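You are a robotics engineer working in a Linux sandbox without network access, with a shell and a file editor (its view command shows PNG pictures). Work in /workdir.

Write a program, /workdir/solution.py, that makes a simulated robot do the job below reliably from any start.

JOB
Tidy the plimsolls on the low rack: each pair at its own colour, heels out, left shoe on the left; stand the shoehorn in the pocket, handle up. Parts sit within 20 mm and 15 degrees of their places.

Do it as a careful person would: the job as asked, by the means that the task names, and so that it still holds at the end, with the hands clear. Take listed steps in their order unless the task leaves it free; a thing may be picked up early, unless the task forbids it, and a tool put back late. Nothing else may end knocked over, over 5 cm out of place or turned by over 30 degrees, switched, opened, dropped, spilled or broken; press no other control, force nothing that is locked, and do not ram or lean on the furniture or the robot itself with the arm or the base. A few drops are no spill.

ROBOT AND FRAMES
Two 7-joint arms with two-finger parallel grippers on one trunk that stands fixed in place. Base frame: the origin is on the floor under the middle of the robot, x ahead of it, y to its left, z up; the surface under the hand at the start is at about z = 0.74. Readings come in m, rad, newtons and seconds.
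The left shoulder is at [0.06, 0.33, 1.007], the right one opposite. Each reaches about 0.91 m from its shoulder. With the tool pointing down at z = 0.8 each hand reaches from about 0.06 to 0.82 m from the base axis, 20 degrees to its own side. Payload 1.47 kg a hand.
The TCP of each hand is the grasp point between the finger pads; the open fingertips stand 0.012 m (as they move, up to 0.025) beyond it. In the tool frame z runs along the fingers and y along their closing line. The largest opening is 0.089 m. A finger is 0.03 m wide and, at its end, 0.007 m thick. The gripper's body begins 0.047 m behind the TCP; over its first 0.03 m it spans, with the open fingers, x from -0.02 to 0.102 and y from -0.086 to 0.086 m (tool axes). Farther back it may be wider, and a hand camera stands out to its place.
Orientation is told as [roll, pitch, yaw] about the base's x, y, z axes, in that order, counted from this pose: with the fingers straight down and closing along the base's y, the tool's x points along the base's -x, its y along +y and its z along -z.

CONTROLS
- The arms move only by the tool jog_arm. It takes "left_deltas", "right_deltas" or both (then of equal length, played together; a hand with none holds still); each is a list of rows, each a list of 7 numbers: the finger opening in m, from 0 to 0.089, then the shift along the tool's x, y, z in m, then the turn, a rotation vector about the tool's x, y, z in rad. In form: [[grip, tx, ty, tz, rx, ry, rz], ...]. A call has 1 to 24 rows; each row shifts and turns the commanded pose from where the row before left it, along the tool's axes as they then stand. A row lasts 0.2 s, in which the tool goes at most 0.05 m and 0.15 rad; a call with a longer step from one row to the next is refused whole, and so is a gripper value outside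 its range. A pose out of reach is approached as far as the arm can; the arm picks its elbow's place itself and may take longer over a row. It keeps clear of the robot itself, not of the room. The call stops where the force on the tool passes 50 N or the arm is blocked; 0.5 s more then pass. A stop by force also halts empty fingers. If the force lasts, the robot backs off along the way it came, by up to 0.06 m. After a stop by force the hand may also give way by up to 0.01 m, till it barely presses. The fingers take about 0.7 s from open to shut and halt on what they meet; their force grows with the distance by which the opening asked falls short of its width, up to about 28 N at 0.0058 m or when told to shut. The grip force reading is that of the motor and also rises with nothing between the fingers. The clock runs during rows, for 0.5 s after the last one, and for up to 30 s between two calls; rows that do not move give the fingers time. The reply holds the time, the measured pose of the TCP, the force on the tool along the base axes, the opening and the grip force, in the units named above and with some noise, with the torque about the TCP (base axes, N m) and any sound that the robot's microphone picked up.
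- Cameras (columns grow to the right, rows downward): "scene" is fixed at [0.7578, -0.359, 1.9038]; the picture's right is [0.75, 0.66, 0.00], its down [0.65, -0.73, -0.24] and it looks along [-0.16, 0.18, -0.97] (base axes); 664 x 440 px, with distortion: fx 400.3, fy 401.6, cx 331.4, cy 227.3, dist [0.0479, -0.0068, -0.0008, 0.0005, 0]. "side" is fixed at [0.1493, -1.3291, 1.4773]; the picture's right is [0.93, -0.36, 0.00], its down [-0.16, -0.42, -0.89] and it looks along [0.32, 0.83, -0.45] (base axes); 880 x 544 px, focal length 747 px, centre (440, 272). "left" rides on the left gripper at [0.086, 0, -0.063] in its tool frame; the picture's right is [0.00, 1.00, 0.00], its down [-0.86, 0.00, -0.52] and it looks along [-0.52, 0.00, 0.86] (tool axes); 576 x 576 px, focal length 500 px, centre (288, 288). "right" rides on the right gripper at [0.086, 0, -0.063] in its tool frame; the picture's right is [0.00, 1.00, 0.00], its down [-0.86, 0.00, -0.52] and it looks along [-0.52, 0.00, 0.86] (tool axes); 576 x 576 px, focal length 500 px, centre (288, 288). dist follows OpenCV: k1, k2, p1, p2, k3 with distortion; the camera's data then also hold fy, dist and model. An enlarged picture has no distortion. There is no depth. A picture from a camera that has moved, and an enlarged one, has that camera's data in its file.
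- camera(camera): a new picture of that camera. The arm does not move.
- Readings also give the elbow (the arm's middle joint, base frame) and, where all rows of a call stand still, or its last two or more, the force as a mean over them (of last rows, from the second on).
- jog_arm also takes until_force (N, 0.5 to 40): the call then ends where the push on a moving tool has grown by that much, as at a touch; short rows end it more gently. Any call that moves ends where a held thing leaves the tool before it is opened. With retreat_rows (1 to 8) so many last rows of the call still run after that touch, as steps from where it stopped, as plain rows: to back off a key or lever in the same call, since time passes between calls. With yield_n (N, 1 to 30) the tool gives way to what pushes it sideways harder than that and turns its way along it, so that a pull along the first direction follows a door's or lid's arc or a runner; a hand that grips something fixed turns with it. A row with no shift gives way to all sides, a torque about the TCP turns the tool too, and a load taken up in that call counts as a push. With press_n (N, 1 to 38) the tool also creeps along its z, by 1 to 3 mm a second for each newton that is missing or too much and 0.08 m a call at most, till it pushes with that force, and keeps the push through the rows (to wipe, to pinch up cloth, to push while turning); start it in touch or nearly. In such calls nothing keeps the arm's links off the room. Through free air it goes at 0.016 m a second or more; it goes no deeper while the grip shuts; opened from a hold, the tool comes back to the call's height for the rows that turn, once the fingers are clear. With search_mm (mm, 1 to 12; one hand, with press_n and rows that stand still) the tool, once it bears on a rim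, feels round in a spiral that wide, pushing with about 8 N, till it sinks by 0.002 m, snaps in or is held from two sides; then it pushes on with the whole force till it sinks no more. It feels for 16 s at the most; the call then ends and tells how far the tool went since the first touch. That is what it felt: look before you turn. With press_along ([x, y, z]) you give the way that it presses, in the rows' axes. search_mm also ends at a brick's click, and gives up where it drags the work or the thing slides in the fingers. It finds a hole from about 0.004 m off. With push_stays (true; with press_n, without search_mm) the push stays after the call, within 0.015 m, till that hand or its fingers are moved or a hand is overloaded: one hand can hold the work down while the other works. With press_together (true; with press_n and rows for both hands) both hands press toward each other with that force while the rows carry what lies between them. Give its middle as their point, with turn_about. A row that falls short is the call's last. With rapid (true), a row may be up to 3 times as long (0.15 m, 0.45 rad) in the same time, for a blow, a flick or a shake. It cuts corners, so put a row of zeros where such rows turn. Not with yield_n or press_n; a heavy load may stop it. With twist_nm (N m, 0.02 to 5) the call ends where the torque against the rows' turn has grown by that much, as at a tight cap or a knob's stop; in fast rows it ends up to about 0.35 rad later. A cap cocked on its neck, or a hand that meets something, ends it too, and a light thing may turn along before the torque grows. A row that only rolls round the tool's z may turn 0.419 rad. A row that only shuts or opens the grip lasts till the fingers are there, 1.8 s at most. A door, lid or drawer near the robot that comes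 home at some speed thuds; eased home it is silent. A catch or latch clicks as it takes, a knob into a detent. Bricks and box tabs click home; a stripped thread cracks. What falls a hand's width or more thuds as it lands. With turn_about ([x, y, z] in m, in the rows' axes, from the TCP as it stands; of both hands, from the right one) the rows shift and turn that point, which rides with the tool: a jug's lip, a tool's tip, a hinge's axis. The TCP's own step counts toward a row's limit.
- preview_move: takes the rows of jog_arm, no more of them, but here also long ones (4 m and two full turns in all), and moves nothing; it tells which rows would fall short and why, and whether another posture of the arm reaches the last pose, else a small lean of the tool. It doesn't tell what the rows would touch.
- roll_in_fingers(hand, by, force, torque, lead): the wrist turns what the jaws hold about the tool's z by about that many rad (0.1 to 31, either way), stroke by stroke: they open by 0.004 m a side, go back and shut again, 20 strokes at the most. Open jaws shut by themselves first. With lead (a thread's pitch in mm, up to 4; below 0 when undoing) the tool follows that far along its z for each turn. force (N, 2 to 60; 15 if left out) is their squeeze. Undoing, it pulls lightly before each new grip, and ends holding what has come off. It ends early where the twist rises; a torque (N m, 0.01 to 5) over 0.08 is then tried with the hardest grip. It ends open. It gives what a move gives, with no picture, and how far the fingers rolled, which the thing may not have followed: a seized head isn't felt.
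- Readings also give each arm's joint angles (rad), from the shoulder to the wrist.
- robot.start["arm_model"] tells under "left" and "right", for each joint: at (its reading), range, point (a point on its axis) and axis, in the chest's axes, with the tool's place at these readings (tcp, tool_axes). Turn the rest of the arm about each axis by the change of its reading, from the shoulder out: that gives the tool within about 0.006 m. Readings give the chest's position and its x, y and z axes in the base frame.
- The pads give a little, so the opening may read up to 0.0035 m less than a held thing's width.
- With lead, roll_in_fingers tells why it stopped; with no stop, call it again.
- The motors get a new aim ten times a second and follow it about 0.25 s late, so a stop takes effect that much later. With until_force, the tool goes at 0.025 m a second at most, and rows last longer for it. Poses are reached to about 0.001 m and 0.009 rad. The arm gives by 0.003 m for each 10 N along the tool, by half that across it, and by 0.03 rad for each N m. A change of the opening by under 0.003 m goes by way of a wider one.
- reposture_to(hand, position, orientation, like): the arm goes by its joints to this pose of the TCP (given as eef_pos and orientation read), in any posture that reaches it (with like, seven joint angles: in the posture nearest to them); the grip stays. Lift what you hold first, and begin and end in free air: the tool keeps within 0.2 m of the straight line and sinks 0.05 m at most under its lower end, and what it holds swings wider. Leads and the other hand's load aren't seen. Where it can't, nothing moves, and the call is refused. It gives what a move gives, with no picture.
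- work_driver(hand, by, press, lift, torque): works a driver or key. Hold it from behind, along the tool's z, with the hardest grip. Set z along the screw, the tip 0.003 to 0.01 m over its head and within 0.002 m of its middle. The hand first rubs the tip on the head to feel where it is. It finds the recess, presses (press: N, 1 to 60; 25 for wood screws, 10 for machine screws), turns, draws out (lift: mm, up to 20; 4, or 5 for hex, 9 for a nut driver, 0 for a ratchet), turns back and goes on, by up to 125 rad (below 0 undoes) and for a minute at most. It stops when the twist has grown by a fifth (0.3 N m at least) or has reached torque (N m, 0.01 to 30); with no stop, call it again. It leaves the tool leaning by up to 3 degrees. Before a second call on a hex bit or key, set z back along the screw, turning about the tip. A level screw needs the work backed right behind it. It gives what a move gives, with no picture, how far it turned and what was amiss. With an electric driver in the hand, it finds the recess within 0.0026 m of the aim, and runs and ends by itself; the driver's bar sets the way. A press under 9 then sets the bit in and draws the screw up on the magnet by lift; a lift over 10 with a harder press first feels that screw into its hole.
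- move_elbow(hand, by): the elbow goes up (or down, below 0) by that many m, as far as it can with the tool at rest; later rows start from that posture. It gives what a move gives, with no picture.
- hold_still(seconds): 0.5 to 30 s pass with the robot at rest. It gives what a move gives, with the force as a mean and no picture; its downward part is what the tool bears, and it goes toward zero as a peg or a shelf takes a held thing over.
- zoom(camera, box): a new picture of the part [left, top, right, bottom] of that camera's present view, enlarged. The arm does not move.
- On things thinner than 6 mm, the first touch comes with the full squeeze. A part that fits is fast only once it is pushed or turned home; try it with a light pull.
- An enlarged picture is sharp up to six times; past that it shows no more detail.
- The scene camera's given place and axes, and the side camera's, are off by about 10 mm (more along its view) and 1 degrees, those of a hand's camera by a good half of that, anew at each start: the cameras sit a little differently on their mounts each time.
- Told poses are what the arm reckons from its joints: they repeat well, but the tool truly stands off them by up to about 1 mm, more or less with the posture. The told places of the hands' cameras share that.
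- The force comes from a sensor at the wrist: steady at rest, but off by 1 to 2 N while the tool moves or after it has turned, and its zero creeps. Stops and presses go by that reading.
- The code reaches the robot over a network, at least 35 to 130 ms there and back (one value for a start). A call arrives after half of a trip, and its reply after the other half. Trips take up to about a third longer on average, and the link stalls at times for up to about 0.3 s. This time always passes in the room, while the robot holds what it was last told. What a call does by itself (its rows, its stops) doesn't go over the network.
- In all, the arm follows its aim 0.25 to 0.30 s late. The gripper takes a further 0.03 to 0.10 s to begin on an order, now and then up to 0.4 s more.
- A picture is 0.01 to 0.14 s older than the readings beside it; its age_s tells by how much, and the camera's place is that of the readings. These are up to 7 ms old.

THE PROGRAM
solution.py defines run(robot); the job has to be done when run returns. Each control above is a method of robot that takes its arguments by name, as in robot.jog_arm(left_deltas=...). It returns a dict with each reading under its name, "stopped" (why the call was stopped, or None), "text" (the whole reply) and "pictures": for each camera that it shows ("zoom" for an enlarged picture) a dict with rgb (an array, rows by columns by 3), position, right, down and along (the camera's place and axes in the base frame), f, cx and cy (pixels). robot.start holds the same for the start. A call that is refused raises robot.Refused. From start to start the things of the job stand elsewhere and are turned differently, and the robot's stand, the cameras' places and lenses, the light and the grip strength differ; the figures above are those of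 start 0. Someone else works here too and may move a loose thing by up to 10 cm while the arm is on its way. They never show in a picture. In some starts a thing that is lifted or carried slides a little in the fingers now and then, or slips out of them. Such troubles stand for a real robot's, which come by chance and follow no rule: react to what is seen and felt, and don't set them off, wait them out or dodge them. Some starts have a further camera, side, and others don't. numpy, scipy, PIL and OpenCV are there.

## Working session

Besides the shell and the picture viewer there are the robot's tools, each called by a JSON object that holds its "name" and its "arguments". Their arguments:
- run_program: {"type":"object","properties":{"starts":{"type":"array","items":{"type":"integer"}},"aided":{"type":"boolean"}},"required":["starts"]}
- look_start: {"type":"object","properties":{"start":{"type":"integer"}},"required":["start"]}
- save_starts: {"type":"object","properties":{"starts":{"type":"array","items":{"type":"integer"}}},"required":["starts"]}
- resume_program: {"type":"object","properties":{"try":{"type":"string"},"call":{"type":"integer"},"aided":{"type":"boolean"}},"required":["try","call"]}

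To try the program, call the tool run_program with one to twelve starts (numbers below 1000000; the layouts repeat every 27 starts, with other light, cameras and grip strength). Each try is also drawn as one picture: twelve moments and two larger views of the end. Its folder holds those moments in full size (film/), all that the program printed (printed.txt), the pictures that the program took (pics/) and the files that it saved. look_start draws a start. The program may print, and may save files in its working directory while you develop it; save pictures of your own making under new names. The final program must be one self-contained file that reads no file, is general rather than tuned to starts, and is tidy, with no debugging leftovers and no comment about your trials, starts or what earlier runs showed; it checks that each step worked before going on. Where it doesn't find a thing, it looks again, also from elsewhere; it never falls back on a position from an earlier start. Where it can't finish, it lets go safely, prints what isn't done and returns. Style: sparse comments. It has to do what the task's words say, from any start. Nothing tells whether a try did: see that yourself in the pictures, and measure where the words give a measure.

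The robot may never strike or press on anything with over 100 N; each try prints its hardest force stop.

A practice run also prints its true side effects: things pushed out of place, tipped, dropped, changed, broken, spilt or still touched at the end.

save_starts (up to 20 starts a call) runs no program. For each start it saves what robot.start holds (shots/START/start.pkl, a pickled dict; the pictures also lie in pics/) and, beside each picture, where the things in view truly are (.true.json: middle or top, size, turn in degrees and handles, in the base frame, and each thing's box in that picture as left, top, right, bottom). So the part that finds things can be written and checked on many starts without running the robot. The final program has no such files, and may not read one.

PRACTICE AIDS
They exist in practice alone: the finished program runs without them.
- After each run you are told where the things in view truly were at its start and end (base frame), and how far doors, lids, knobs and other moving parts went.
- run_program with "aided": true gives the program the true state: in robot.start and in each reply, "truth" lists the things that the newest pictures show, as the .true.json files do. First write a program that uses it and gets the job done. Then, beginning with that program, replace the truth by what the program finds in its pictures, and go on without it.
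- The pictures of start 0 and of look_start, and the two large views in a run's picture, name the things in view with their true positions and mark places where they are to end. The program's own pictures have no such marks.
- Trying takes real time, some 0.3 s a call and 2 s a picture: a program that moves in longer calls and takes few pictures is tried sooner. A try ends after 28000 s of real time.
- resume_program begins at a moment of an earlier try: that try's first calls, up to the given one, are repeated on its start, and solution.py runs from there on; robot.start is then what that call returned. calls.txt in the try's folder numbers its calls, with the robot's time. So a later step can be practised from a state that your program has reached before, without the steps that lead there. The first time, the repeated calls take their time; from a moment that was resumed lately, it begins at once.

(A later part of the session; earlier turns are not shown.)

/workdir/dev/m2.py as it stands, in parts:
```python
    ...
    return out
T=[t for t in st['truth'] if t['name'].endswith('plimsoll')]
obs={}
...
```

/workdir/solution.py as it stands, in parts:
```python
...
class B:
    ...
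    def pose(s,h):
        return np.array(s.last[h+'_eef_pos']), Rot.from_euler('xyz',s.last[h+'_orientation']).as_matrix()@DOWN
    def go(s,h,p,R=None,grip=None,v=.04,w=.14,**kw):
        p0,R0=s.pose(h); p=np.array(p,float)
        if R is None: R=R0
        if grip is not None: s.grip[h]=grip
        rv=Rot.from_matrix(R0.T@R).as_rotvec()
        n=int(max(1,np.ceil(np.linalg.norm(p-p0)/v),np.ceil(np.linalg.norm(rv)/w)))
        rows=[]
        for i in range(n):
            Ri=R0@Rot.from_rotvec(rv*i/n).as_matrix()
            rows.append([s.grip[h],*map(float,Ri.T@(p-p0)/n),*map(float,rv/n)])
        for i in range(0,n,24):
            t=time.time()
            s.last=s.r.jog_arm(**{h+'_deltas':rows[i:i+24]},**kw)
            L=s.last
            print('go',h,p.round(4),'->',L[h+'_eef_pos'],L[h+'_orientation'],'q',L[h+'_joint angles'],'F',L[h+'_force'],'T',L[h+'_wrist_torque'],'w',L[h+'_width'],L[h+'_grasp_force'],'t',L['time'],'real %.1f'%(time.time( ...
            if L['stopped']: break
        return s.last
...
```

View /workdir/pics/a.png

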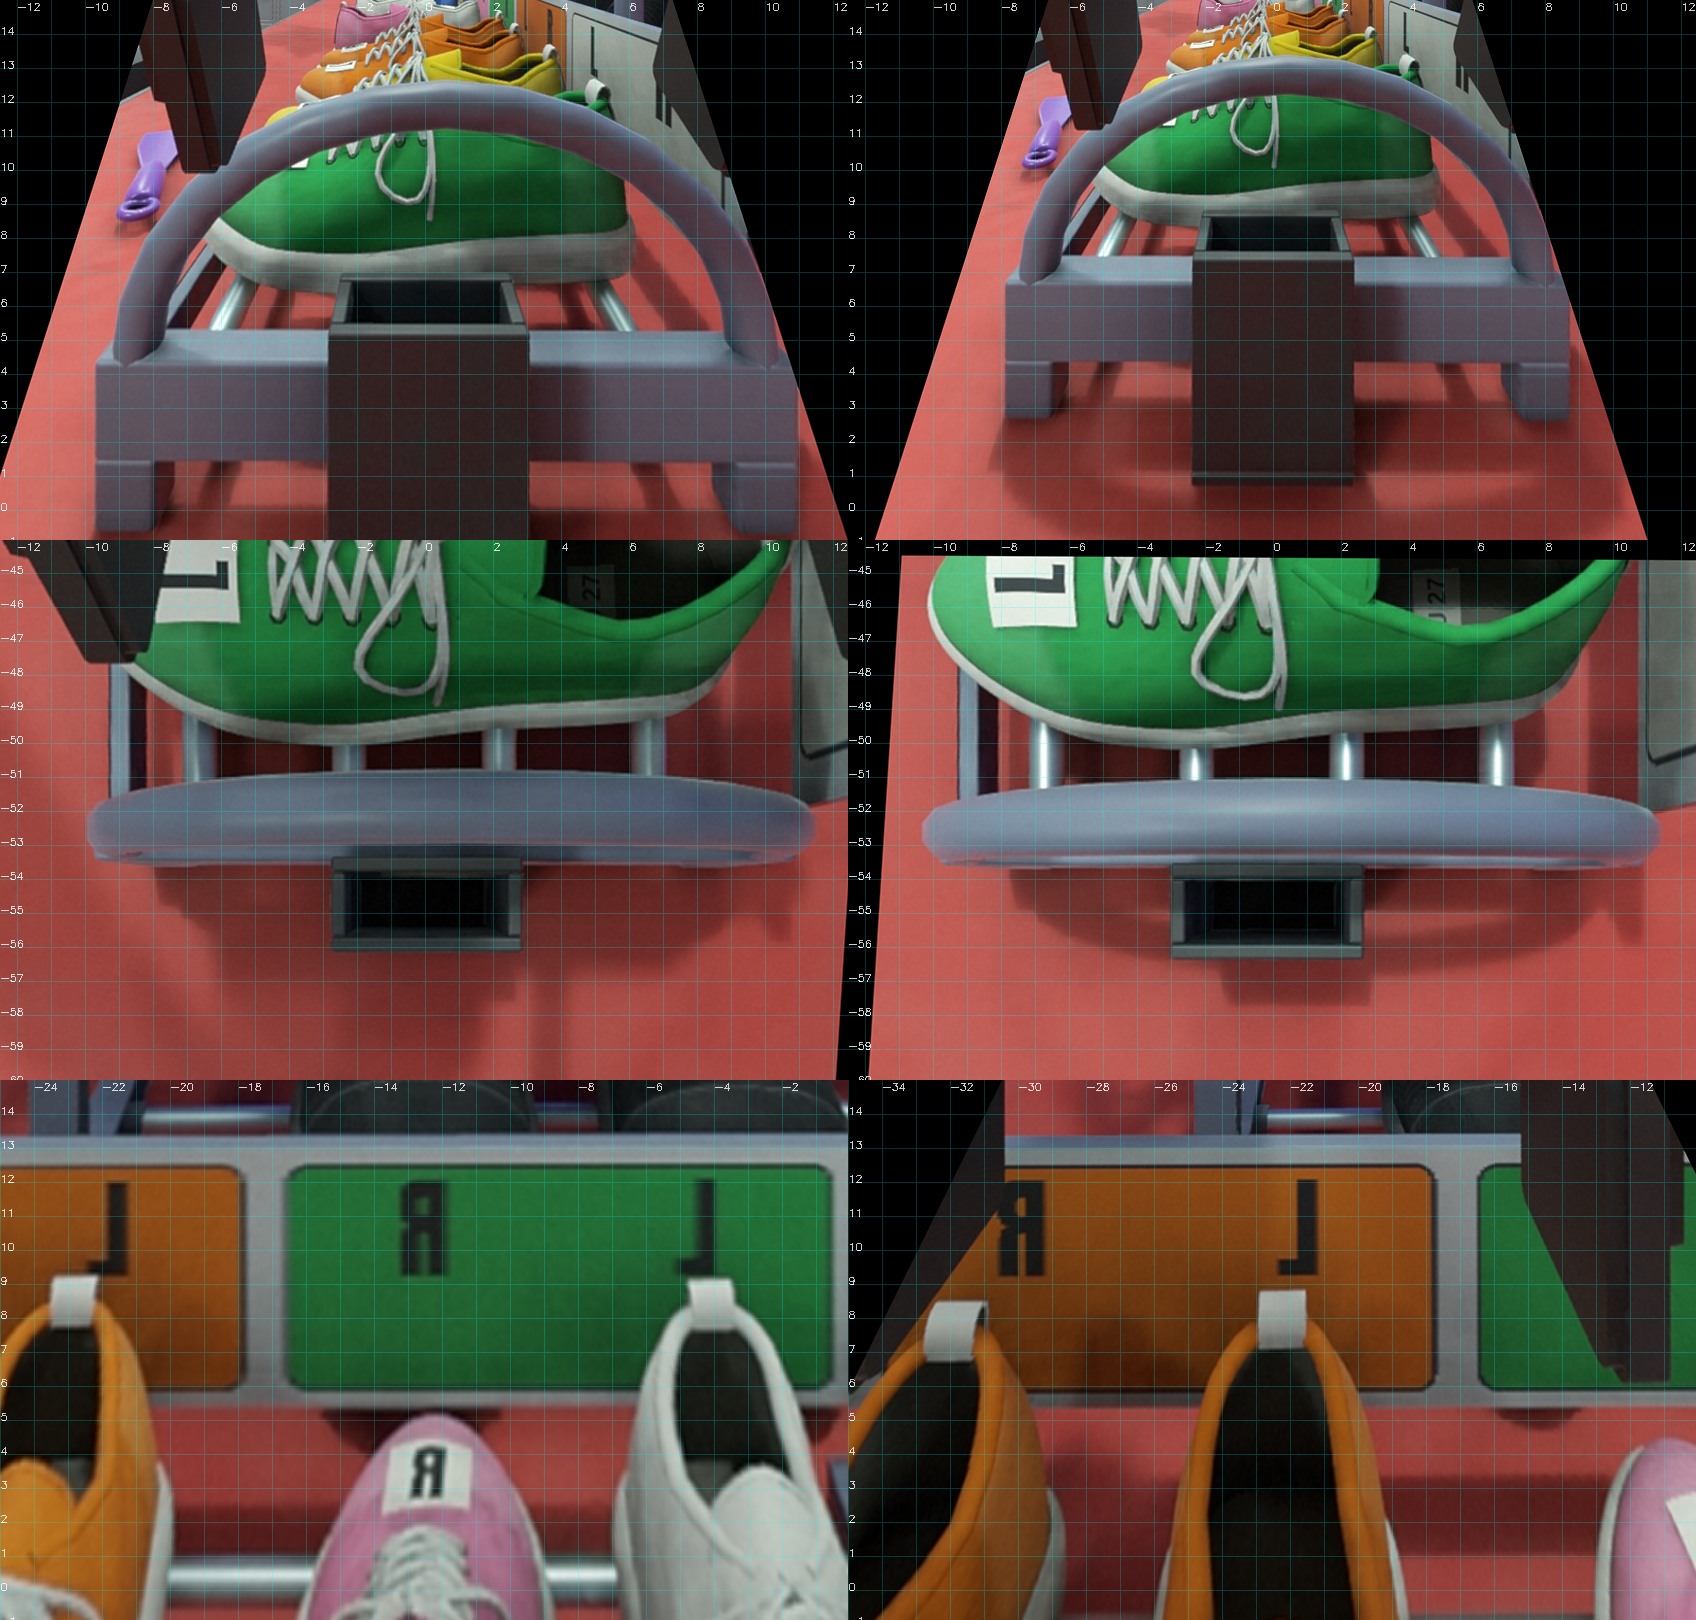

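```bash
cd /workdir; cat > dev/aided1.py <<'E'
import itertools, pickle, time
import numpy as np
from scipy.spatial.transform import Rotation as Rot
np.set_printoptions(precision=4,suppress=True,linewidth=200)
DOWN=np.diag([-1.,1.,-1.]); UP=np.array([0,0,1.])
CAM_AT=np.array([.086,0,-.063]); CAM_ALONG=np.array([-.517,0,.856])
def wrap(a): return (a+180)%360-180
def rz(a): return Rot.from_euler('z',a,degrees=True).as_matrix()
def axes(q): return Rot.from_euler('ZYX',q[3:],degrees=True).as_matrix()@DOWN
def pose(p,yaw,pitch=0,roll=0): return np.array([*p,yaw,pitch,roll],float)
def at_z(q,z):
    q=q.copy(); q[2]=z; return q
LOG=[]; T0=time.time()
class Arm:
    def __init__(s,robot,name):
        s.robot=robot; s.name=name; s.side=1 if name=='left' else -1
        s.shoulder=np.array([.06,.33*s.side,1.007]); s.grip=.089; s.q=np.zeros(6)
        s.read(robot.start); s.sync(); s.q[3]=s.azimuth(s.q)+(s.q[3]-s.azimuth(s.q))%360
        want=s.azimuth(s.q)+180+s.side*np.degrees(s.joints[6]); s.q[3]=want+wrap(s.q[3]-want)
    def read(s,r):
        s.r=r; n=s.name
        s.now=np.array([*r[n+'_eef_pos'],*np.degrees(r[n+'_orientation'][::-1])]); s.width=r[n+'_width']; s.joints=np.array(r[n+'_joint angles']); s.elbow=np.array(r[n+'_elbow'])
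    def sync(s):
        want=s.azimuth(s.now)+180+s.side*np.degrees(s.joints[6])
        s.q=s.now.copy(); s.q[3]=want+wrap(s.q[3]-want)
    def wrist(s,q): return q[:3]-.247*axes(q)[:,2]-s.shoulder
    def azimuth(s,q):
        w=s.wrist(q); return np.degrees(np.arctan2(w[1],w[0]))
    def stretch(s,q):
        w=s.wrist(q); a=w@axes(q)[:,2]
        return np.hypot(a,np.sqrt(w@w-a*a)-.076)
    def turns(s,q):
        out=[]
        for k in (-1,0,1):
            tw=(q[3]-s.azimuth(q))%360+360*k
            over=max(5-tw,tw-355,0)*(1 if (tw<180)==(s.side>0) else 2)
            if over<25:
                p=q.copy(); p[3]=s.azimuth(q)+tw; out.append((p,over))
        return out
    def near(s,q,ref=None):
        ref=s.q if ref is None else ref
        return min(s.turns(q),key=lambda t:abs(t[0][3]-ref[3])+8*t[1])[0]
    def move(s,*way,grip=None,step=.04,turn=.145,**kw):
        if grip is not None: s.grip=grip
        path=[s.q]
        for q in way:
            a=path[-1]; d=q-a
            n=int(max(1,np.ceil(np.linalg.norm(d[:3])/step),np.ceil(np.radians(np.hypot(d[3],d[4])+abs(d[5]))/turn)))
            path+=[a+d*(i+1)/n for i in range(n)]
        rows=[[s.grip,*map(float,axes(a).T@(b-a)[:3]),*map(float,Rot.from_matrix(axes(a).T@axes(b)).as_rotvec())] for a,b in zip(path,path[1:])]
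        for i in range(0,len(rows),24):
            r=s.robot.jog_arm(**{s.name+'_deltas':rows[i:i+24]},**kw); s.read(r)
            extra={k:v for k,v in r.items() if k not in ('text','truth','pictures','time','stopped') and not k.startswith(('left_','right_','chest','left joints','right joints'))}
            if extra: print('   EXTRA',extra)
            if r['stopped']: break
        e=s.now-path[-1]; e[3]=wrap(e[3]); e[:3]*=1000
        print('  %s t%.1f r%.0f'%(s.name[0],r['time'],time.time()-T0),path[-1].round(3),'err',e.round(1),'j',s.joints.round(2),'elb',s.elbow[2],'w',s.width,'F',r[s.name+'_force'],r['stopped'] or '')
        s.q=path[-1]
        if r['stopped'] or np.linalg.norm(e[:3])>10: s.sync()
        return r['stopped']
    def fingers(s,w): return s.move(s.q,grip=w)
    def look(s,tag=''):
        r=s.robot.camera(camera=s.name); LOG.append((s.name,tag,r['pictures'][s.name],r['truth'],s.now.copy(),s.width)); return r['truth']
    def aim(s,target,yaw,pitch,dist):
        for dp in (0,5,10,15,20,25,30):
            best=[]
            for p,r in ((dp,0),(-dp,0),(0,dp),(0,-dp)):
                q=pose(target,yaw,pitch+p,r); R=axes(q); q[:3]-=R@(CAM_AT+dist*CAM_ALONG); best.append(q)
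            q=min(best,key=s.stretch)
            if s.stretch(q)<.625: break
        return s.near(q)
def run(robot):
    try: work(robot)
    finally:
        import cv2
        out=[]
        for c,tag,p,t,now,w in LOG:
            p=dict(p); p['rgb']=cv2.imencode('.png',p['rgb'])[1]; out.append((c,tag,p,t,now,w))
        pickle.dump((robot.start,out),open('log.pkl','wb'))
def work(robot):
    L,R=Arm(robot,'left'),Arm(robot,'right'); arms=[L,R]
    tr=robot.start['truth']; r=[t for t in tr if 'rack' in t['name']][0]
    sh=[t for t in tr if t['name'].endswith('plimsoll')]; assert len(sh)==12
    ends=[np.array(sh[i]['centre']) for i in (4,6)]; d=ends[0]-ends[1]
    ry=np.degrees(np.arctan2(d[1],d[0]))-90-.15; K=rz(ry); O=np.array([*r['centre'][:2],.74])+K@[-.007,.0115,0]
    far=K[:,0]*np.sign(K[0,0]); along=np.cross(UP,far); fy=np.degrees(np.arctan2(far[1],far[0]))
    cols=['yellow','blue','pink','green','orange','white']
    shoes=[dict(name=t['name'],side='LR'[i%2],p=np.array([*t['centre'][:2],.785]),yaw=t['yaw'],tilt=0,
        home=O+K@[-.003,(2.5-cols.index(t['name'].split()[0]))*.172+(.039,-.039)[i%2],.045]) for i,t in enumerate(sh)]
    horn=dict(name='shoehorn',side='',p=None)
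    def update(tr,skip=None):
        for t in tr:
            if 'rack' in t['name'] and 'low' in t['name'] and np.linalg.norm(np.array(t['centre'])-r['centre'])>.002: print('RACK MOVED',t)
            p=np.array([*t['centre'][:2],t['foot_top_z'][0]])
            if t['name']=='shoehorn':
                if horn['p'] is not None and np.linalg.norm(horn['p']-p)>.003: print('MOVED horn',horn['p'],t)
                horn.update(p=p,yaw=t['yaw'])
            c=[s for s in shoes if s['name']==t['name']]
            if not c or t['size'][0]>.19: continue
            s=min(c,key=lambda s:np.linalg.norm(s['p']-p))
            if np.linalg.norm(s['p']-p)>.004 or abs(wrap(s['yaw']-t['yaw']))>3 or t['tilt']>3: print('MOVED',s['name'],s['side'],s['p'],round(s['yaw']),'->',p,t['yaw'],t['tilt'])
            s.update(p=p,yaw=t['yaw'],tilt=t['tilt'])
    update(tr)
    def scene(tag=''):
        r=robot.camera(camera='scene'); LOG.append(('scene',tag,r['pictures']['scene'],r['truth'],None,None)); return r['truth']
    def park(a):
        q=pose([.30,.50*a.side,1.06],180)
        if np.linalg.norm((a.q-q)[:3])>.02:
            q[3]=a.azimuth(q)+np.clip(a.q[3]-a.azimuth(a.q),60,300)
            a.move(q,step=.049)
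    def use(a): park(arms[a is L])
    for a in arms:
        use(a)
        v0=-O[1]; v1=a.side*.40; v0=v0*.5+a.side*.13
        for v,yaw,pitch,dist in ((v0,-20,10,.34),(v1,-30,10,.34),((v0+v1)/2,-90,30,.30),(v0,-180,20,.30),(v1,-180,20,.30),((v0+v1)/2,-270,25,.28)):
            q=a.aim(O+along*v+UP*.07-far*(.02 if yaw==-180 else 0),fy-yaw*a.side,pitch,dist); a.move(q,q,step=.049); a.look('survey')
    update(scene())
    def home(s): return np.linalg.norm(s['p']-s['home'])<.012 and abs(wrap(s['yaw']-ry))<8
    def grasp(p,yaw,lean,h): return pose(p+rz(yaw)@[-.022,0,h],yaw+180,lean)
    HOVER=.945
    def plan(s,p,yaw,which=arms):
        opts=[]
        h=.052 if max(abs((x-O)@along) for x in (p,s['p']))>.45 else .042
        for a in which:
            for lean in (10,0,20,-5,30):
                g0,g1=grasp(s['p'],s['yaw'],lean,h),grasp(p,yaw,lean,h)
                st=max(a.stretch(at_z(g,z)) for g in (g0,g1) for z in (g[2],HOVER))
                if st>.635 or max((g[:3]-.3*axes(g)[:,2]-O)@far for g in (g0,g1))>.08: continue
                for (q0,o0),(q1,o1) in itertools.product(a.turns(g0),a.turns(g1)):
                    opts.append((abs(q1[3]-q0[3])+4*(o0+o1)+3*abs(lean-10)+3000*max(0,st-.58)+100*st,a,q0,q1))
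        return min(opts,key=lambda o:o[0]) if opts else None
    def free(p,s,r): return all(o is s or np.linalg.norm((o['p']-p)[:2])>r or abs(o['p'][2]-p[2])>.03 for o in shoes)
    last=R
    for n in range(30):
        todo=[s for s in shoes if not home(s) and s['tilt']<20]
        if not todo: break
        opts=[]
        for s in todo:
            if free(s['home'],s,.06):
                m=plan(s,s['home'],ry)
                if m: opts.append((m[0]*.1+(m[1] is not last)*100+(s['p'][2]>.77)*200,s,s['home'],ry,m))
        if not opts:
            for s in todo:
                for v in np.arange(-.44,.45,.04):
                    p=O+along*v-far*(.175 if K[0,0]>0 else .19)
                    if not free(p,s,.23) or np.linalg.norm((horn['p']-p)[:2])<.23: continue
                    for yaw in (fy+90,fy-90):
                        m=plan(s,p,yaw); m2=m and plan(dict(p=p,yaw=yaw),s['home'],ry)
                        if m2:
                            c=m[0]+m2[0]+300*(np.linalg.norm(p-s['p'])+np.linalg.norm(p-s['home']))+(m[1] is not last)*100
                            c+=-5000*free(s['home'],s,.06)-2000*(plan(s,s['home'],ry) is None)+9000*(s['p'][2]<.77)
                            opts.append((c,s,p,yaw,m))
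        if not opts: print('NO PLAN'); break
        _,s,p,yaw,(c,a,q0,q1)=min(opts,key=lambda o:o[0]); last=a
        print('MOVE',n,s['name'],s['side'],s['p'],s['yaw'],'->',p,round(yaw),a.name,'lean',q0[4],'stretch',round(max(a.stretch(at_z(q,HOVER)) for q in (q0,q1)),3))
        use(a)
        a.move(at_z(q0,HOVER),grip=.064,step=.049)
        if a.elbow[2]<1.15:
            a.read(robot.move_elbow(hand=a.name,by=.2)); print('  elbow',a.elbow,a.joints,a.now-a.q,a.r['stopped'])
        p0=s['p'].copy(); update(a.look('pick'))
        if np.linalg.norm(p0-s['p'])>.004: continue
        a.move(at_z(q0,q0[2]+.04),step=.03)
        if a.move(q0,step=.01,until_force=8):
            print('TOUCH at pick'); a.move(at_z(q0,HOVER)); update(scene()); continue
        a.fingers(0); w=a.width
        if w<.015:
            print('MISSED'); a.fingers(.064); a.move(at_z(q0,HOVER)); update(scene()); continue
        rel=rz(-q0[3])@(s['p']-q0[:3])
        def held(): s.update(p=a.now[:3]+rz(a.now[3])@rel,yaw=a.now[3]+180)
        st=a.move(at_z(q0,HOVER),at_z(q1,HOVER),step=.03); held(); update(a.look('held'))
        if not st and a.width>.015:
            st=a.move(at_z(q1,q1[2]+.02),step=.025); held()
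        if st or a.width<.015:
            print('LOST',st,a.now,a.width); robot.hold_still(seconds=1); update(scene('lost')); a.move(at_z(a.q,HOVER+.03),grip=.089)
            print('LANDED',K.T@(s['p']-O),s['yaw'],s['tilt'])
            for yaw in (90,0,-90):
                q=a.aim(s['p']+.03*UP,yaw,25,.28); a.move(q,q); a.look('lost')
            continue
        a.move(at_z(q1,q1[2]-.004),step=.005,until_force=4)
        a.fingers(.064); s.update(p=p,yaw=yaw)
        a.move(at_z(q1,HOVER),step=.03); update(a.look('placed'))
        print('  placed',rz(-yaw)@(s['p']-p),round(wrap(s['yaw']-yaw),1))
    update(scene())
    print('DONE',sum(map(home,shoes)))
    use(R)
    for k in range(2):
        q=R.aim(horn['p'],horn['yaw'],31,.24); R.move(q,q,grip=.089); update(R.look('horn'))
    R.move(at_z(R.q,.86)); update(R.look('horn')); R.move(at_z(R.q,.96))
    P=O+K@[0,-.548,.075]; a=L if P[1]>0 else R; use(a)
    q=a.aim(P,fy+90*a.side,31,.22); a.move(at_z(a.q,.98),q,q,grip=.089); a.look('pocket')
E
cp dev/aided1.py solution.py; df -h /workdir | tail -1
```

```text
/dev/vda        252G  1.7G   80G   3% /
```

{"name": "run_program", "arguments": {"starts": [2,10,26], "aided": true}}

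```text
start 2: the program ran to its end; ended at 383 s after 239 calls; force stops 0; side effects: none; picture: runs/007_start2/film.png
truly, at the start (base frame, m): low plimsoll rack middle [0.557, -0.046, 0.806], turned -88.0 degrees; yellow plimsoll middle [0.547, 0.09, 0.819], turned 3.0 degrees; yellow plimsoll middle [0.561, -0.425, 0.819], turned -179.0 degrees; blue plimsoll middle [0.538, 0.184, 0.819], turned -179.0 degrees; blue plimsoll middle [0.538, 0.262, 0.819], turned 180.0 degrees; pink plimsoll middle [0.53, 0.436, 0.819], turned -176.0 degrees; pink plimsoll middle [0.553, -0.159, 0.819], turned 0.0 degrees; green plimsoll middle [0.562, -0.503, 0.819], turned -176.0 degrees; green plimsoll middle [0.539, 0.356, 0.819], turned 4.0 degrees; orange plimsoll middle [0.557, -0.331, 0.819], turned -178.0 degrees; orange plimsoll middle [0.556, -0.253, 0.819], turned 180.0 degrees; white plimsoll middle [0.55, -0.079, 0.818], turned -179.0 degrees; white plimsoll middle [0.55, 0.013, 0.819], turned 0.0 degrees; shoehorn middle [0.315, -0.253, 0.747], turned -91.0 degrees; trail shoe middle [0.84, 0.118, 1.017], turned -1.0 degrees; trail shoe middle [0.838, 0.231, 1.017], turned 1.0 degrees
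truly, at the end (base frame, m): low plimsoll rack middle [0.557, -0.046, 0.806], turned -88.0 degrees; yellow plimsoll middle [0.533, 0.432, 0.819], turned 3.0 degrees; yellow plimsoll middle [0.537, 0.36, 0.819], turned 2.0 degrees; blue plimsoll middle [0.539, 0.26, 0.819], turned 2.0 degrees; blue plimsoll middle [0.541, 0.186, 0.819], turned 1.0 degrees; pink plimsoll middle [0.544, 0.088, 0.819], turned 2.0 degrees; pink plimsoll middle [0.545, 0.016, 0.819], turned 3.0 degrees; green plimsoll middle [0.548, -0.084, 0.819], turned 3.0 degrees; green plimsoll middle [0.552, -0.158, 0.819], turned 2.0 degrees; orange plimsoll middle [0.557, -0.256, 0.819], turned 1.0 degrees; orange plimsoll middle [0.558, -0.328, 0.819], turned 3.0 degrees; white plimsoll middle [0.56, -0.427, 0.818], turned 2.0 degrees; white plimsoll middle [0.562, -0.499, 0.819], turned 1.0 degrees; shoehorn middle [0.315, -0.253, 0.747], turned -91.0 degrees
4 -0.72  2.51  0.41  0.66 -2.48] elb 1.2921 w 0.03 F [-2.8, -1.0, 8.0] 
  r t366.5 r572 [  0.534  -0.332   0.945 181.802  10.      0.   ] err [-0.2 -1.1  0.   0.2  0.2 -0.2] j [ 0.18 -0.08 -0.19  2.25 -0.    0.79 -0.04] elb 1.303 w 0.0296 F [0.3, 0.0, -0.8] 
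MOVED orange plimsoll R [ 0.5558 -0.3327  0.903 ] 2 -> [ 0.557 -0.329  0.902] 3.0 1
  r t368.8 r576 [  0.534  -0.332   0.847 181.802  10.      0.   ] err [ 0.  -0.3  0.9  0.3  0.2 -0.3] j [ 0.18  0.09 -0.18  2.37  0.06  0.51 -0.09] elb 1.2939 w 0.0296 F [0.1, 0.2, -0.8] 
   EXTRA {'stopped in row 5 (right hand)': "the force on the tool changed by as much as was asked; the commanded pose now lies on the row's line, as far along as the tool got"}
  r t370.6 r581 [  0.534  -0.332   0.823 181.802  10.      0.   ] err [ 0.5  0.1  3.9  0.3  0.2 -0.3] j [ 0.17  0.14 -0.18  2.38  0.09  0.45 -0.11] elb 1.29 w 0.0296 F [0.3, -0.2, -0.3] stopped in row 5 (right hand): the force on the tool changed by as much as was asked; the commanded pose now lies on the row's line, as far along as the tool got
  r t371.9 r584 [  0.534  -0.332   0.827 182.097  10.199  -0.286] err [-0.1  0.   0.   0.   0.   0. ] j [ 0.17  0.14 -0.18  2.38  0.09  0.45 -0.11] elb 1.29 w 0.064 F [0.1, -0.1, -0.2] 
  r t373.4 r587 [  0.534  -0.332   0.945 181.802  10.      0.   ] err [-0.5  0.1  0.2 -0.2  0.2  0.1] j [ 0.17 -0.08 -0.18  2.25 -0.02  0.79 -0.02] elb 1.3028 w 0.064 F [0.0, 0.3, -0.6] 
MOVED orange plimsoll R [ 0.556  -0.3317  0.785 ] 2 -> [ 0.558 -0.328  0.785] 3.0 0
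  placed [0.0021 0.0036 0.    ] 1.2
DONE 12
  r t376.5 r591 [  0.314  -0.294   0.877 269.     31.      0.   ] err [-0.4  1.1 -0.2 -0.3 -0.   0.3] j [ 0.42 -0.74 -0.74  2.9   0.08  0.9  -1.76] elb 1.2499 w 0.0887 F [-0.5, 0.1, -0.2] 
  r t377.6 r593 [  0.314  -0.294   0.877 269.     31.      0.   ] err [-0.3  1.  -0.1 -0.3 -0.1  0.2] j [ 0.43 -0.74 -0.74  2.9   0.08  0.9  -1.75] elb 1.2501 w 0.0887 F [-0.4, 0.3, -0.3] 
  r t378.5 r594 [  0.314  -0.294   0.86  269.     31.      0.   ] err [-0.2  0.7 -0.4 -0.3 -0.   0.1] j [ 0.45 -0.68 -0.78  2.92  0.09  0.84 -1.8 ] elb 1.2581 w 0.0887 F [-0.4, 0.2, -0.3] 
  r t379.8 r596 [  0.314  -0.294   0.96  269.     31.      0.   ] err [-0.4  0.6 -0.2 -0.1 -0.1  0.2] j [ 0.39 -0.88 -0.6   2.75  0.1   1.18 -1.61] elb 1.228 w 0.0887 F [-0.5, -0.1, 0.1] 
  r t383.0 r600 [  0.568  -0.623   0.937 271.802  31.      0.   ] err [-0.9  0.1  0.6 -0.1 -0.   0.2] j [ 1.96 -0.94 -2.2   1.08 -0.22  1.65 -2.  ] elb 1.155 w 0.0887 F [-0.7, 0.0, -0.2]

start 10: the program ran to its end; ended at 452 s after 297 calls; force stops 0; side effects: none; picture: runs/007_start10/film.png
truly, at the start (base frame, m): low plimsoll rack middle [0.676, 0.206, 0.806], turned -88.0 degrees; yellow plimsoll middle [0.666, 0.342, 0.819], turned 4.0 degrees; yellow plimsoll middle [0.683, -0.174, 0.819], turned -179.0 degrees; blue plimsoll middle [0.656, 0.436, 0.819], turned -178.0 degrees; blue plimsoll middle [0.656, 0.514, 0.819], turned 180.0 degrees; pink plimsoll middle [0.646, 0.688, 0.819], turned -175.0 degrees; pink plimsoll middle [0.674, 0.092, 0.819], turned 1.0 degrees; green plimsoll middle [0.686, -0.251, 0.819], turned -175.0 degrees; green plimsoll middle [0.656, 0.608, 0.819], turned 4.0 degrees; orange plimsoll middle [0.679, -0.079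, 0.819], turned -178.0 degrees; orange plimsoll middle [0.678, -0.002, 0.819], turned -180.0 degrees; white plimsoll middle [0.67, 0.172, 0.818], turned -179.0 degrees; white plimsoll middle [0.669, 0.264, 0.819], turned 0.0 degrees; shoehorn middle [0.492, -0.205, 0.747], turned -80.0 degrees
truly, at the end (base frame, m): low plimsoll rack middle [0.676, 0.206, 0.806], turned -88.0 degrees; yellow plimsoll middle [0.484, 0.568, 0.774], turned 92.0 degrees; yellow plimsoll middle [0.652, 0.61, 0.819], turned 3.0 degrees; blue plimsoll middle [0.656, 0.436, 0.819], turned -178.0 degrees; blue plimsoll middle [0.656, 0.514, 0.819], turned 180.0 degrees; pink plimsoll middle [0.646, 0.688, 0.819], turned -175.0 degrees; pink plimsoll middle [0.665, 0.266, 0.819], turned 2.0 degrees; green plimsoll middle [0.669, 0.167, 0.819], turned 3.0 degrees; green plimsoll middle [0.673, 0.096, 0.819], turned 2.0 degrees; orange plimsoll middle [0.5, 0.048, 0.774], turned 92.0 degrees; orange plimsoll middle [0.678, -0.002, 0.819], turned -180.0 degrees; white plimsoll middle [0.532, 0.335, 0.773], turned 89.0 degrees; white plimsoll middle [0.682, -0.246, 0.819], turned 2.0 degrees; shoehorn middle [0.492, -0.205, 0.747], turned -80.0 degrees
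   0.313   0.945 269.     10.      0.   ] err [-0.9 -0.3 -0.5  0.1 -0.1 -0.1] j [ 0.16  0.04 -0.05  2.06 -0.19  1.06  1.76] elb 1.298 w 0.0636 F [0.1, -0.2, -0.2] 
MOVE 29 white plimsoll L [0.532 0.335 0.74 ] 89.0 -> [0.4905 0.2902 0.74  ] 92 left lean 10.0 stretch 0.438
  l t433.3 r601 [  0.532   0.313   0.945 269.     10.      0.   ] err [-0.5 -0.5 -0.3  0.1 -0.1 -0.1] j [ 0.16  0.04 -0.05  2.06 -0.2   1.07  1.76] elb 1.298 w 0.0636 F [0.2, -0.1, 0.0] 
  l t435.0 r603 [  0.532   0.313   0.822 269.     10.      0.   ] err [-0.9 -0.5 -0.3  0.1  0.  -0.2] j [ 0.16  0.24 -0.06  2.2  -0.24  0.74  1.83] elb 1.28 w 0.0636 F [0.1, -0.1, 0.1] 
   EXTRA {'stopped in row 5 (left hand)': "the force on the tool changed by as much as was asked; the commanded pose now lies on the row's line, as far along as the tool got"}
  l t437.5 r607 [  0.532   0.313   0.782 269.     10.      0.   ] err [-0.5 -0.4  5.9  0.3  0.2  0.2] j [ 0.16  0.31 -0.07  2.22 -0.26  0.64  1.86] elb 1.27 w 0.0636 F [-1.3, -0.3, 2.5] stopped in row 5 (left hand): the force on the tool changed by as much as was asked; the commanded pose now lies on the row's line, as far along as the tool got
TOUCH at pick
  l t438.9 r608 [  0.532   0.313   0.945 269.     10.      0.   ] err [ 0.4  0.3 -1.1  0.2 -0.1 -0.2] j [ 0.17  0.04 -0.06  2.06 -0.19  1.06  1.76] elb 1.297 w 0.0636 F [-0.2, -0.3, -0.2] 
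DONE 5
  l t441.9 r613 [  0.3     0.5     1.06  311.559   0.      0.   ] err [ 2.3  1.3  0.3 -0.3  0.3 -0.4] j [-0.19 -0.66 -0.3   2.32 -0.19  1.47  1.88] elb 1.2698 w 0.0636 F [0.0, -0.2, -0.3] 
  r t445.7 r616 [  0.499  -0.245   0.877 280.     31.      0.   ] err [-1.7  1.1  1.  -0.4 -0.2 -0.1] j [ 2.5  -0.15 -2.52  2.21  0.53  0.98 -2.1 ] elb 1.29 w 0.0888 F [-0.2, 0.3, 0.5] 
  r t446.7 r618 [  0.499  -0.245   0.877 280.     31.      0.   ] err [-1.7  1.2  1.  -0.3 -0.2 -0.1] j [ 2.5  -0.15 -2.52  2.21  0.53  0.98 -2.1 ] elb 1.29 w 0.0888 F [0.0, 0.3, 0.8] 
  r t447.6 r619 [  0.499  -0.245   0.86  280.     31.      0.   ] err [-0.6  1.3  1.1 -0.3 -0.1 -0.1] j [ 2.5  -0.2  -2.51  2.22  0.52  0.94 -2.1 ] elb 1.286 w 0.0888 F [0.4, 0.0, 0.5] 
  r t448.9 r621 [  0.499  -0.245   0.96  280.     31.      0.   ] err [-1.3  1.4  1.3  0.1 -0.   0.2] j [ 2.38 -0.01 -2.44  2.1   0.56  1.22 -2.05] elb 1.2998 w 0.0888 F [-0.2, 0.0, 0.8] 
  r t451.9 r624 [  0.692  -0.371   0.937 272.289  31.      0.   ] err [-1.3  1.5  1.4 -0.1  0.1  0.2] j [ 2.53 -0.79 -2.54  1.18  0.12  1.37 -1.78] elb 1.1819 w 0.0888 F [-0.6, 0.1, 0.6]

start 26: the program ran to its end; ended at 470 s after 265 calls; force stops 0; side effects: none; picture: runs/007_start26/film.png
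truly, at the start (base frame, m): low plimsoll rack middle [0.59, 0.167, 0.806], turned 89.0 degrees; yellow plimsoll middle [0.593, 0.03, 0.819], turned -179.0 degrees; yellow plimsoll middle [0.605, 0.546, 0.819], turned -2.0 degrees; blue plimsoll middle [0.598, -0.065, 0.819], turned -2.0 degrees; blue plimsoll middle [0.594, -0.142, 0.819], turned -3.0 degrees; pink plimsoll middle [0.593, -0.316, 0.819], turned 1.0 degrees; pink plimsoll middle [0.599, 0.28, 0.819], turned 178.0 degrees; green plimsoll middle [0.607, 0.623, 0.819], turned 1.0 degrees; green plimsoll middle [0.588, -0.236, 0.819], turned -179.0 degrees; orange plimsoll middle [0.604, 0.451, 0.819], turned -1.0 degrees; orange plimsoll middle [0.601, 0.374, 0.819], turned -3.0 degrees; white plimsoll middle [0.598, 0.2, 0.818], turned -2.0 degrees; white plimsoll middle [0.594, 0.108, 0.819], turned 177.0 degrees; shoehorn middle [0.438, -0.278, 0.747], turned -92.0 degrees
truly, at the end (base frame, m): low plimsoll rack middle [0.59, 0.167, 0.806], turned 89.0 degrees; yellow plimsoll middle [0.591, -0.307, 0.819], turned 179.0 degrees; yellow plimsoll middle [0.593, -0.239, 0.819], turned 178.0 degrees; blue plimsoll middle [0.595, -0.139, 0.819], turned 179.0 degrees; blue plimsoll middle [0.6, -0.065, 0.819], turned 180.0 degrees; pink plimsoll middle [0.598, 0.034, 0.819], turned 179.0 degrees; pink plimsoll middle [0.599, 0.106, 0.819], turned 179.0 degrees; green plimsoll middle [0.6, 0.206, 0.819], turned -180.0 degrees; green plimsoll middle [0.601, 0.278, 0.819], turned 178.0 degrees; orange plimsoll middle [0.603, 0.376, 0.819], turned 179.0 degrees; orange plimsoll middle [0.605, 0.45, 0.819], turned 180.0 degrees; white plimsoll middle [0.604, 0.548, 0.818], turned 180.0 degrees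; white plimsoll middle [0.608, 0.62, 0.819], turned 179.0 degrees; shoehorn middle [0.438, -0.278, 0.747], turned -92.0 degrees
.99  0.62 -0.67  1.41  0.37  1.16 -2.87] elb 1.222 w 0.0296 F [0.0, 0.1, -1.1] 
  l t450.4 r663 [ 0.62   0.03   0.847 -1.004 -5.     0.   ] err [-0.2  1.  -1.6  0.2  0.1  0.1] j [ 0.97  0.72 -0.62  1.53  0.44  0.96 -2.9 ] elb 1.199 w 0.0296 F [0.0, 0.3, -1.1] 
   EXTRA {'stopped in row 5 (left hand)': "the force on the tool changed by as much as was asked; the commanded pose now lies on the row's line, as far along as the tool got"}
  l t452.2 r666 [ 0.62   0.03   0.823 -1.004 -5.     0.   ] err [0.4 0.4 5.4 0.2 0.2 0.1] j [ 0.96  0.74 -0.6   1.54  0.44  0.92 -2.91] elb 1.193 w 0.0296 F [0.2, -0.3, 0.6] stopped in row 5 (left hand): the force on the tool changed by as much as was asked; the commanded pose now lies on the row's line, as far along as the tool got
  l t453.4 r669 [ 0.62   0.03   0.828 -0.802 -4.813  0.115] err [-0.1  0.   0.  -0.   0.   0. ] j [ 0.96  0.74 -0.6   1.54  0.44  0.92 -2.91] elb 1.193 w 0.0639 F [0.0, -0.2, 0.4] 
  l t454.8 r671 [ 0.62   0.03   0.945 -1.004 -5.     0.   ] err [-1.   1.  -0.1  0.2  0.   0.1] j [ 0.98  0.61 -0.66  1.4   0.35  1.17 -2.86] elb 1.2231 w 0.0639 F [-0.3, 0.0, -0.2] 
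  placed [-0.0003 -0.0037  0.    ] 0.0
DONE 12
  l t458.1 r676 [ 0.3    0.5    1.06  95.311  0.     0.   ] err [-1.7  0.1 -1.9 -0.1  0.4  0. ] j [ 0.48 -0.94 -0.68  2.3  -0.53  1.64 -1.49] elb 1.213 w 0.0639 F [0.1, -0.6, 0.5] 
  r t460.5 r680 [  0.437  -0.319   0.877 268.     31.      0.   ] err [-0.5 -0.5 -0.3 -0.  -0.1 -0.3] j [-1.92  0.68  1.71  2.49 -0.18  0.84 -1.56] elb 1.2399 w 0.0892 F [-2.6, -1.5, 0.8] 
  r t461.7 r683 [  0.437  -0.319   0.877 268.     31.      0.   ] err [-0.6 -0.5 -0.3 -0.  -0.1 -0.2] j [-1.92  0.68  1.71  2.49 -0.18  0.84 -1.56] elb 1.2399 w 0.0892 F [-2.5, -1.8, 0.6] 
  r t462.6 r686 [  0.437  -0.319   0.86  268.     31.      0.   ] err [ 5.5  0.4 12.5  1.7 -0.1  3.1] j [-1.92  0.68  1.7   2.52 -0.19  0.78 -1.57] elb 1.239 w 0.0876 F [-3.6, 3.7, 28.0] 
  r t464.7 r690 [  0.442  -0.318   0.96  269.702  30.882   3.094] err [ -1.1  -0.9 -12.2  -1.5   0.   -3.3] j [-2.03  0.71  1.92  2.39 -0.14  1.03 -1.49] elb 1.2409 w 0.0887 F [0.2, -0.3, 0.2] 
  r t466.6 r691 [  0.3    -0.5     1.06  249.952   0.      0.   ] err [-1.6 -1.1 -2.3 -0.1  0.4  0.2] j [-2.66  0.95  2.46  2.3  -0.53  1.64 -1.23] elb 1.2111 w 0.0887 F [0.6, 0.1, 0.1] 
  l t470.1 r694 [  0.564   0.741   0.93   88.996  31.    -20.   ] err [-0.9 -0.1 -1.8 -0.1  0.2  0. ] j [ 1.7  -1.22 -1.82  1.   -0.51  1.5  -2.01] elb 1.0949 w 0.0887 F [-0.1, -0.1, 0.2]
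```

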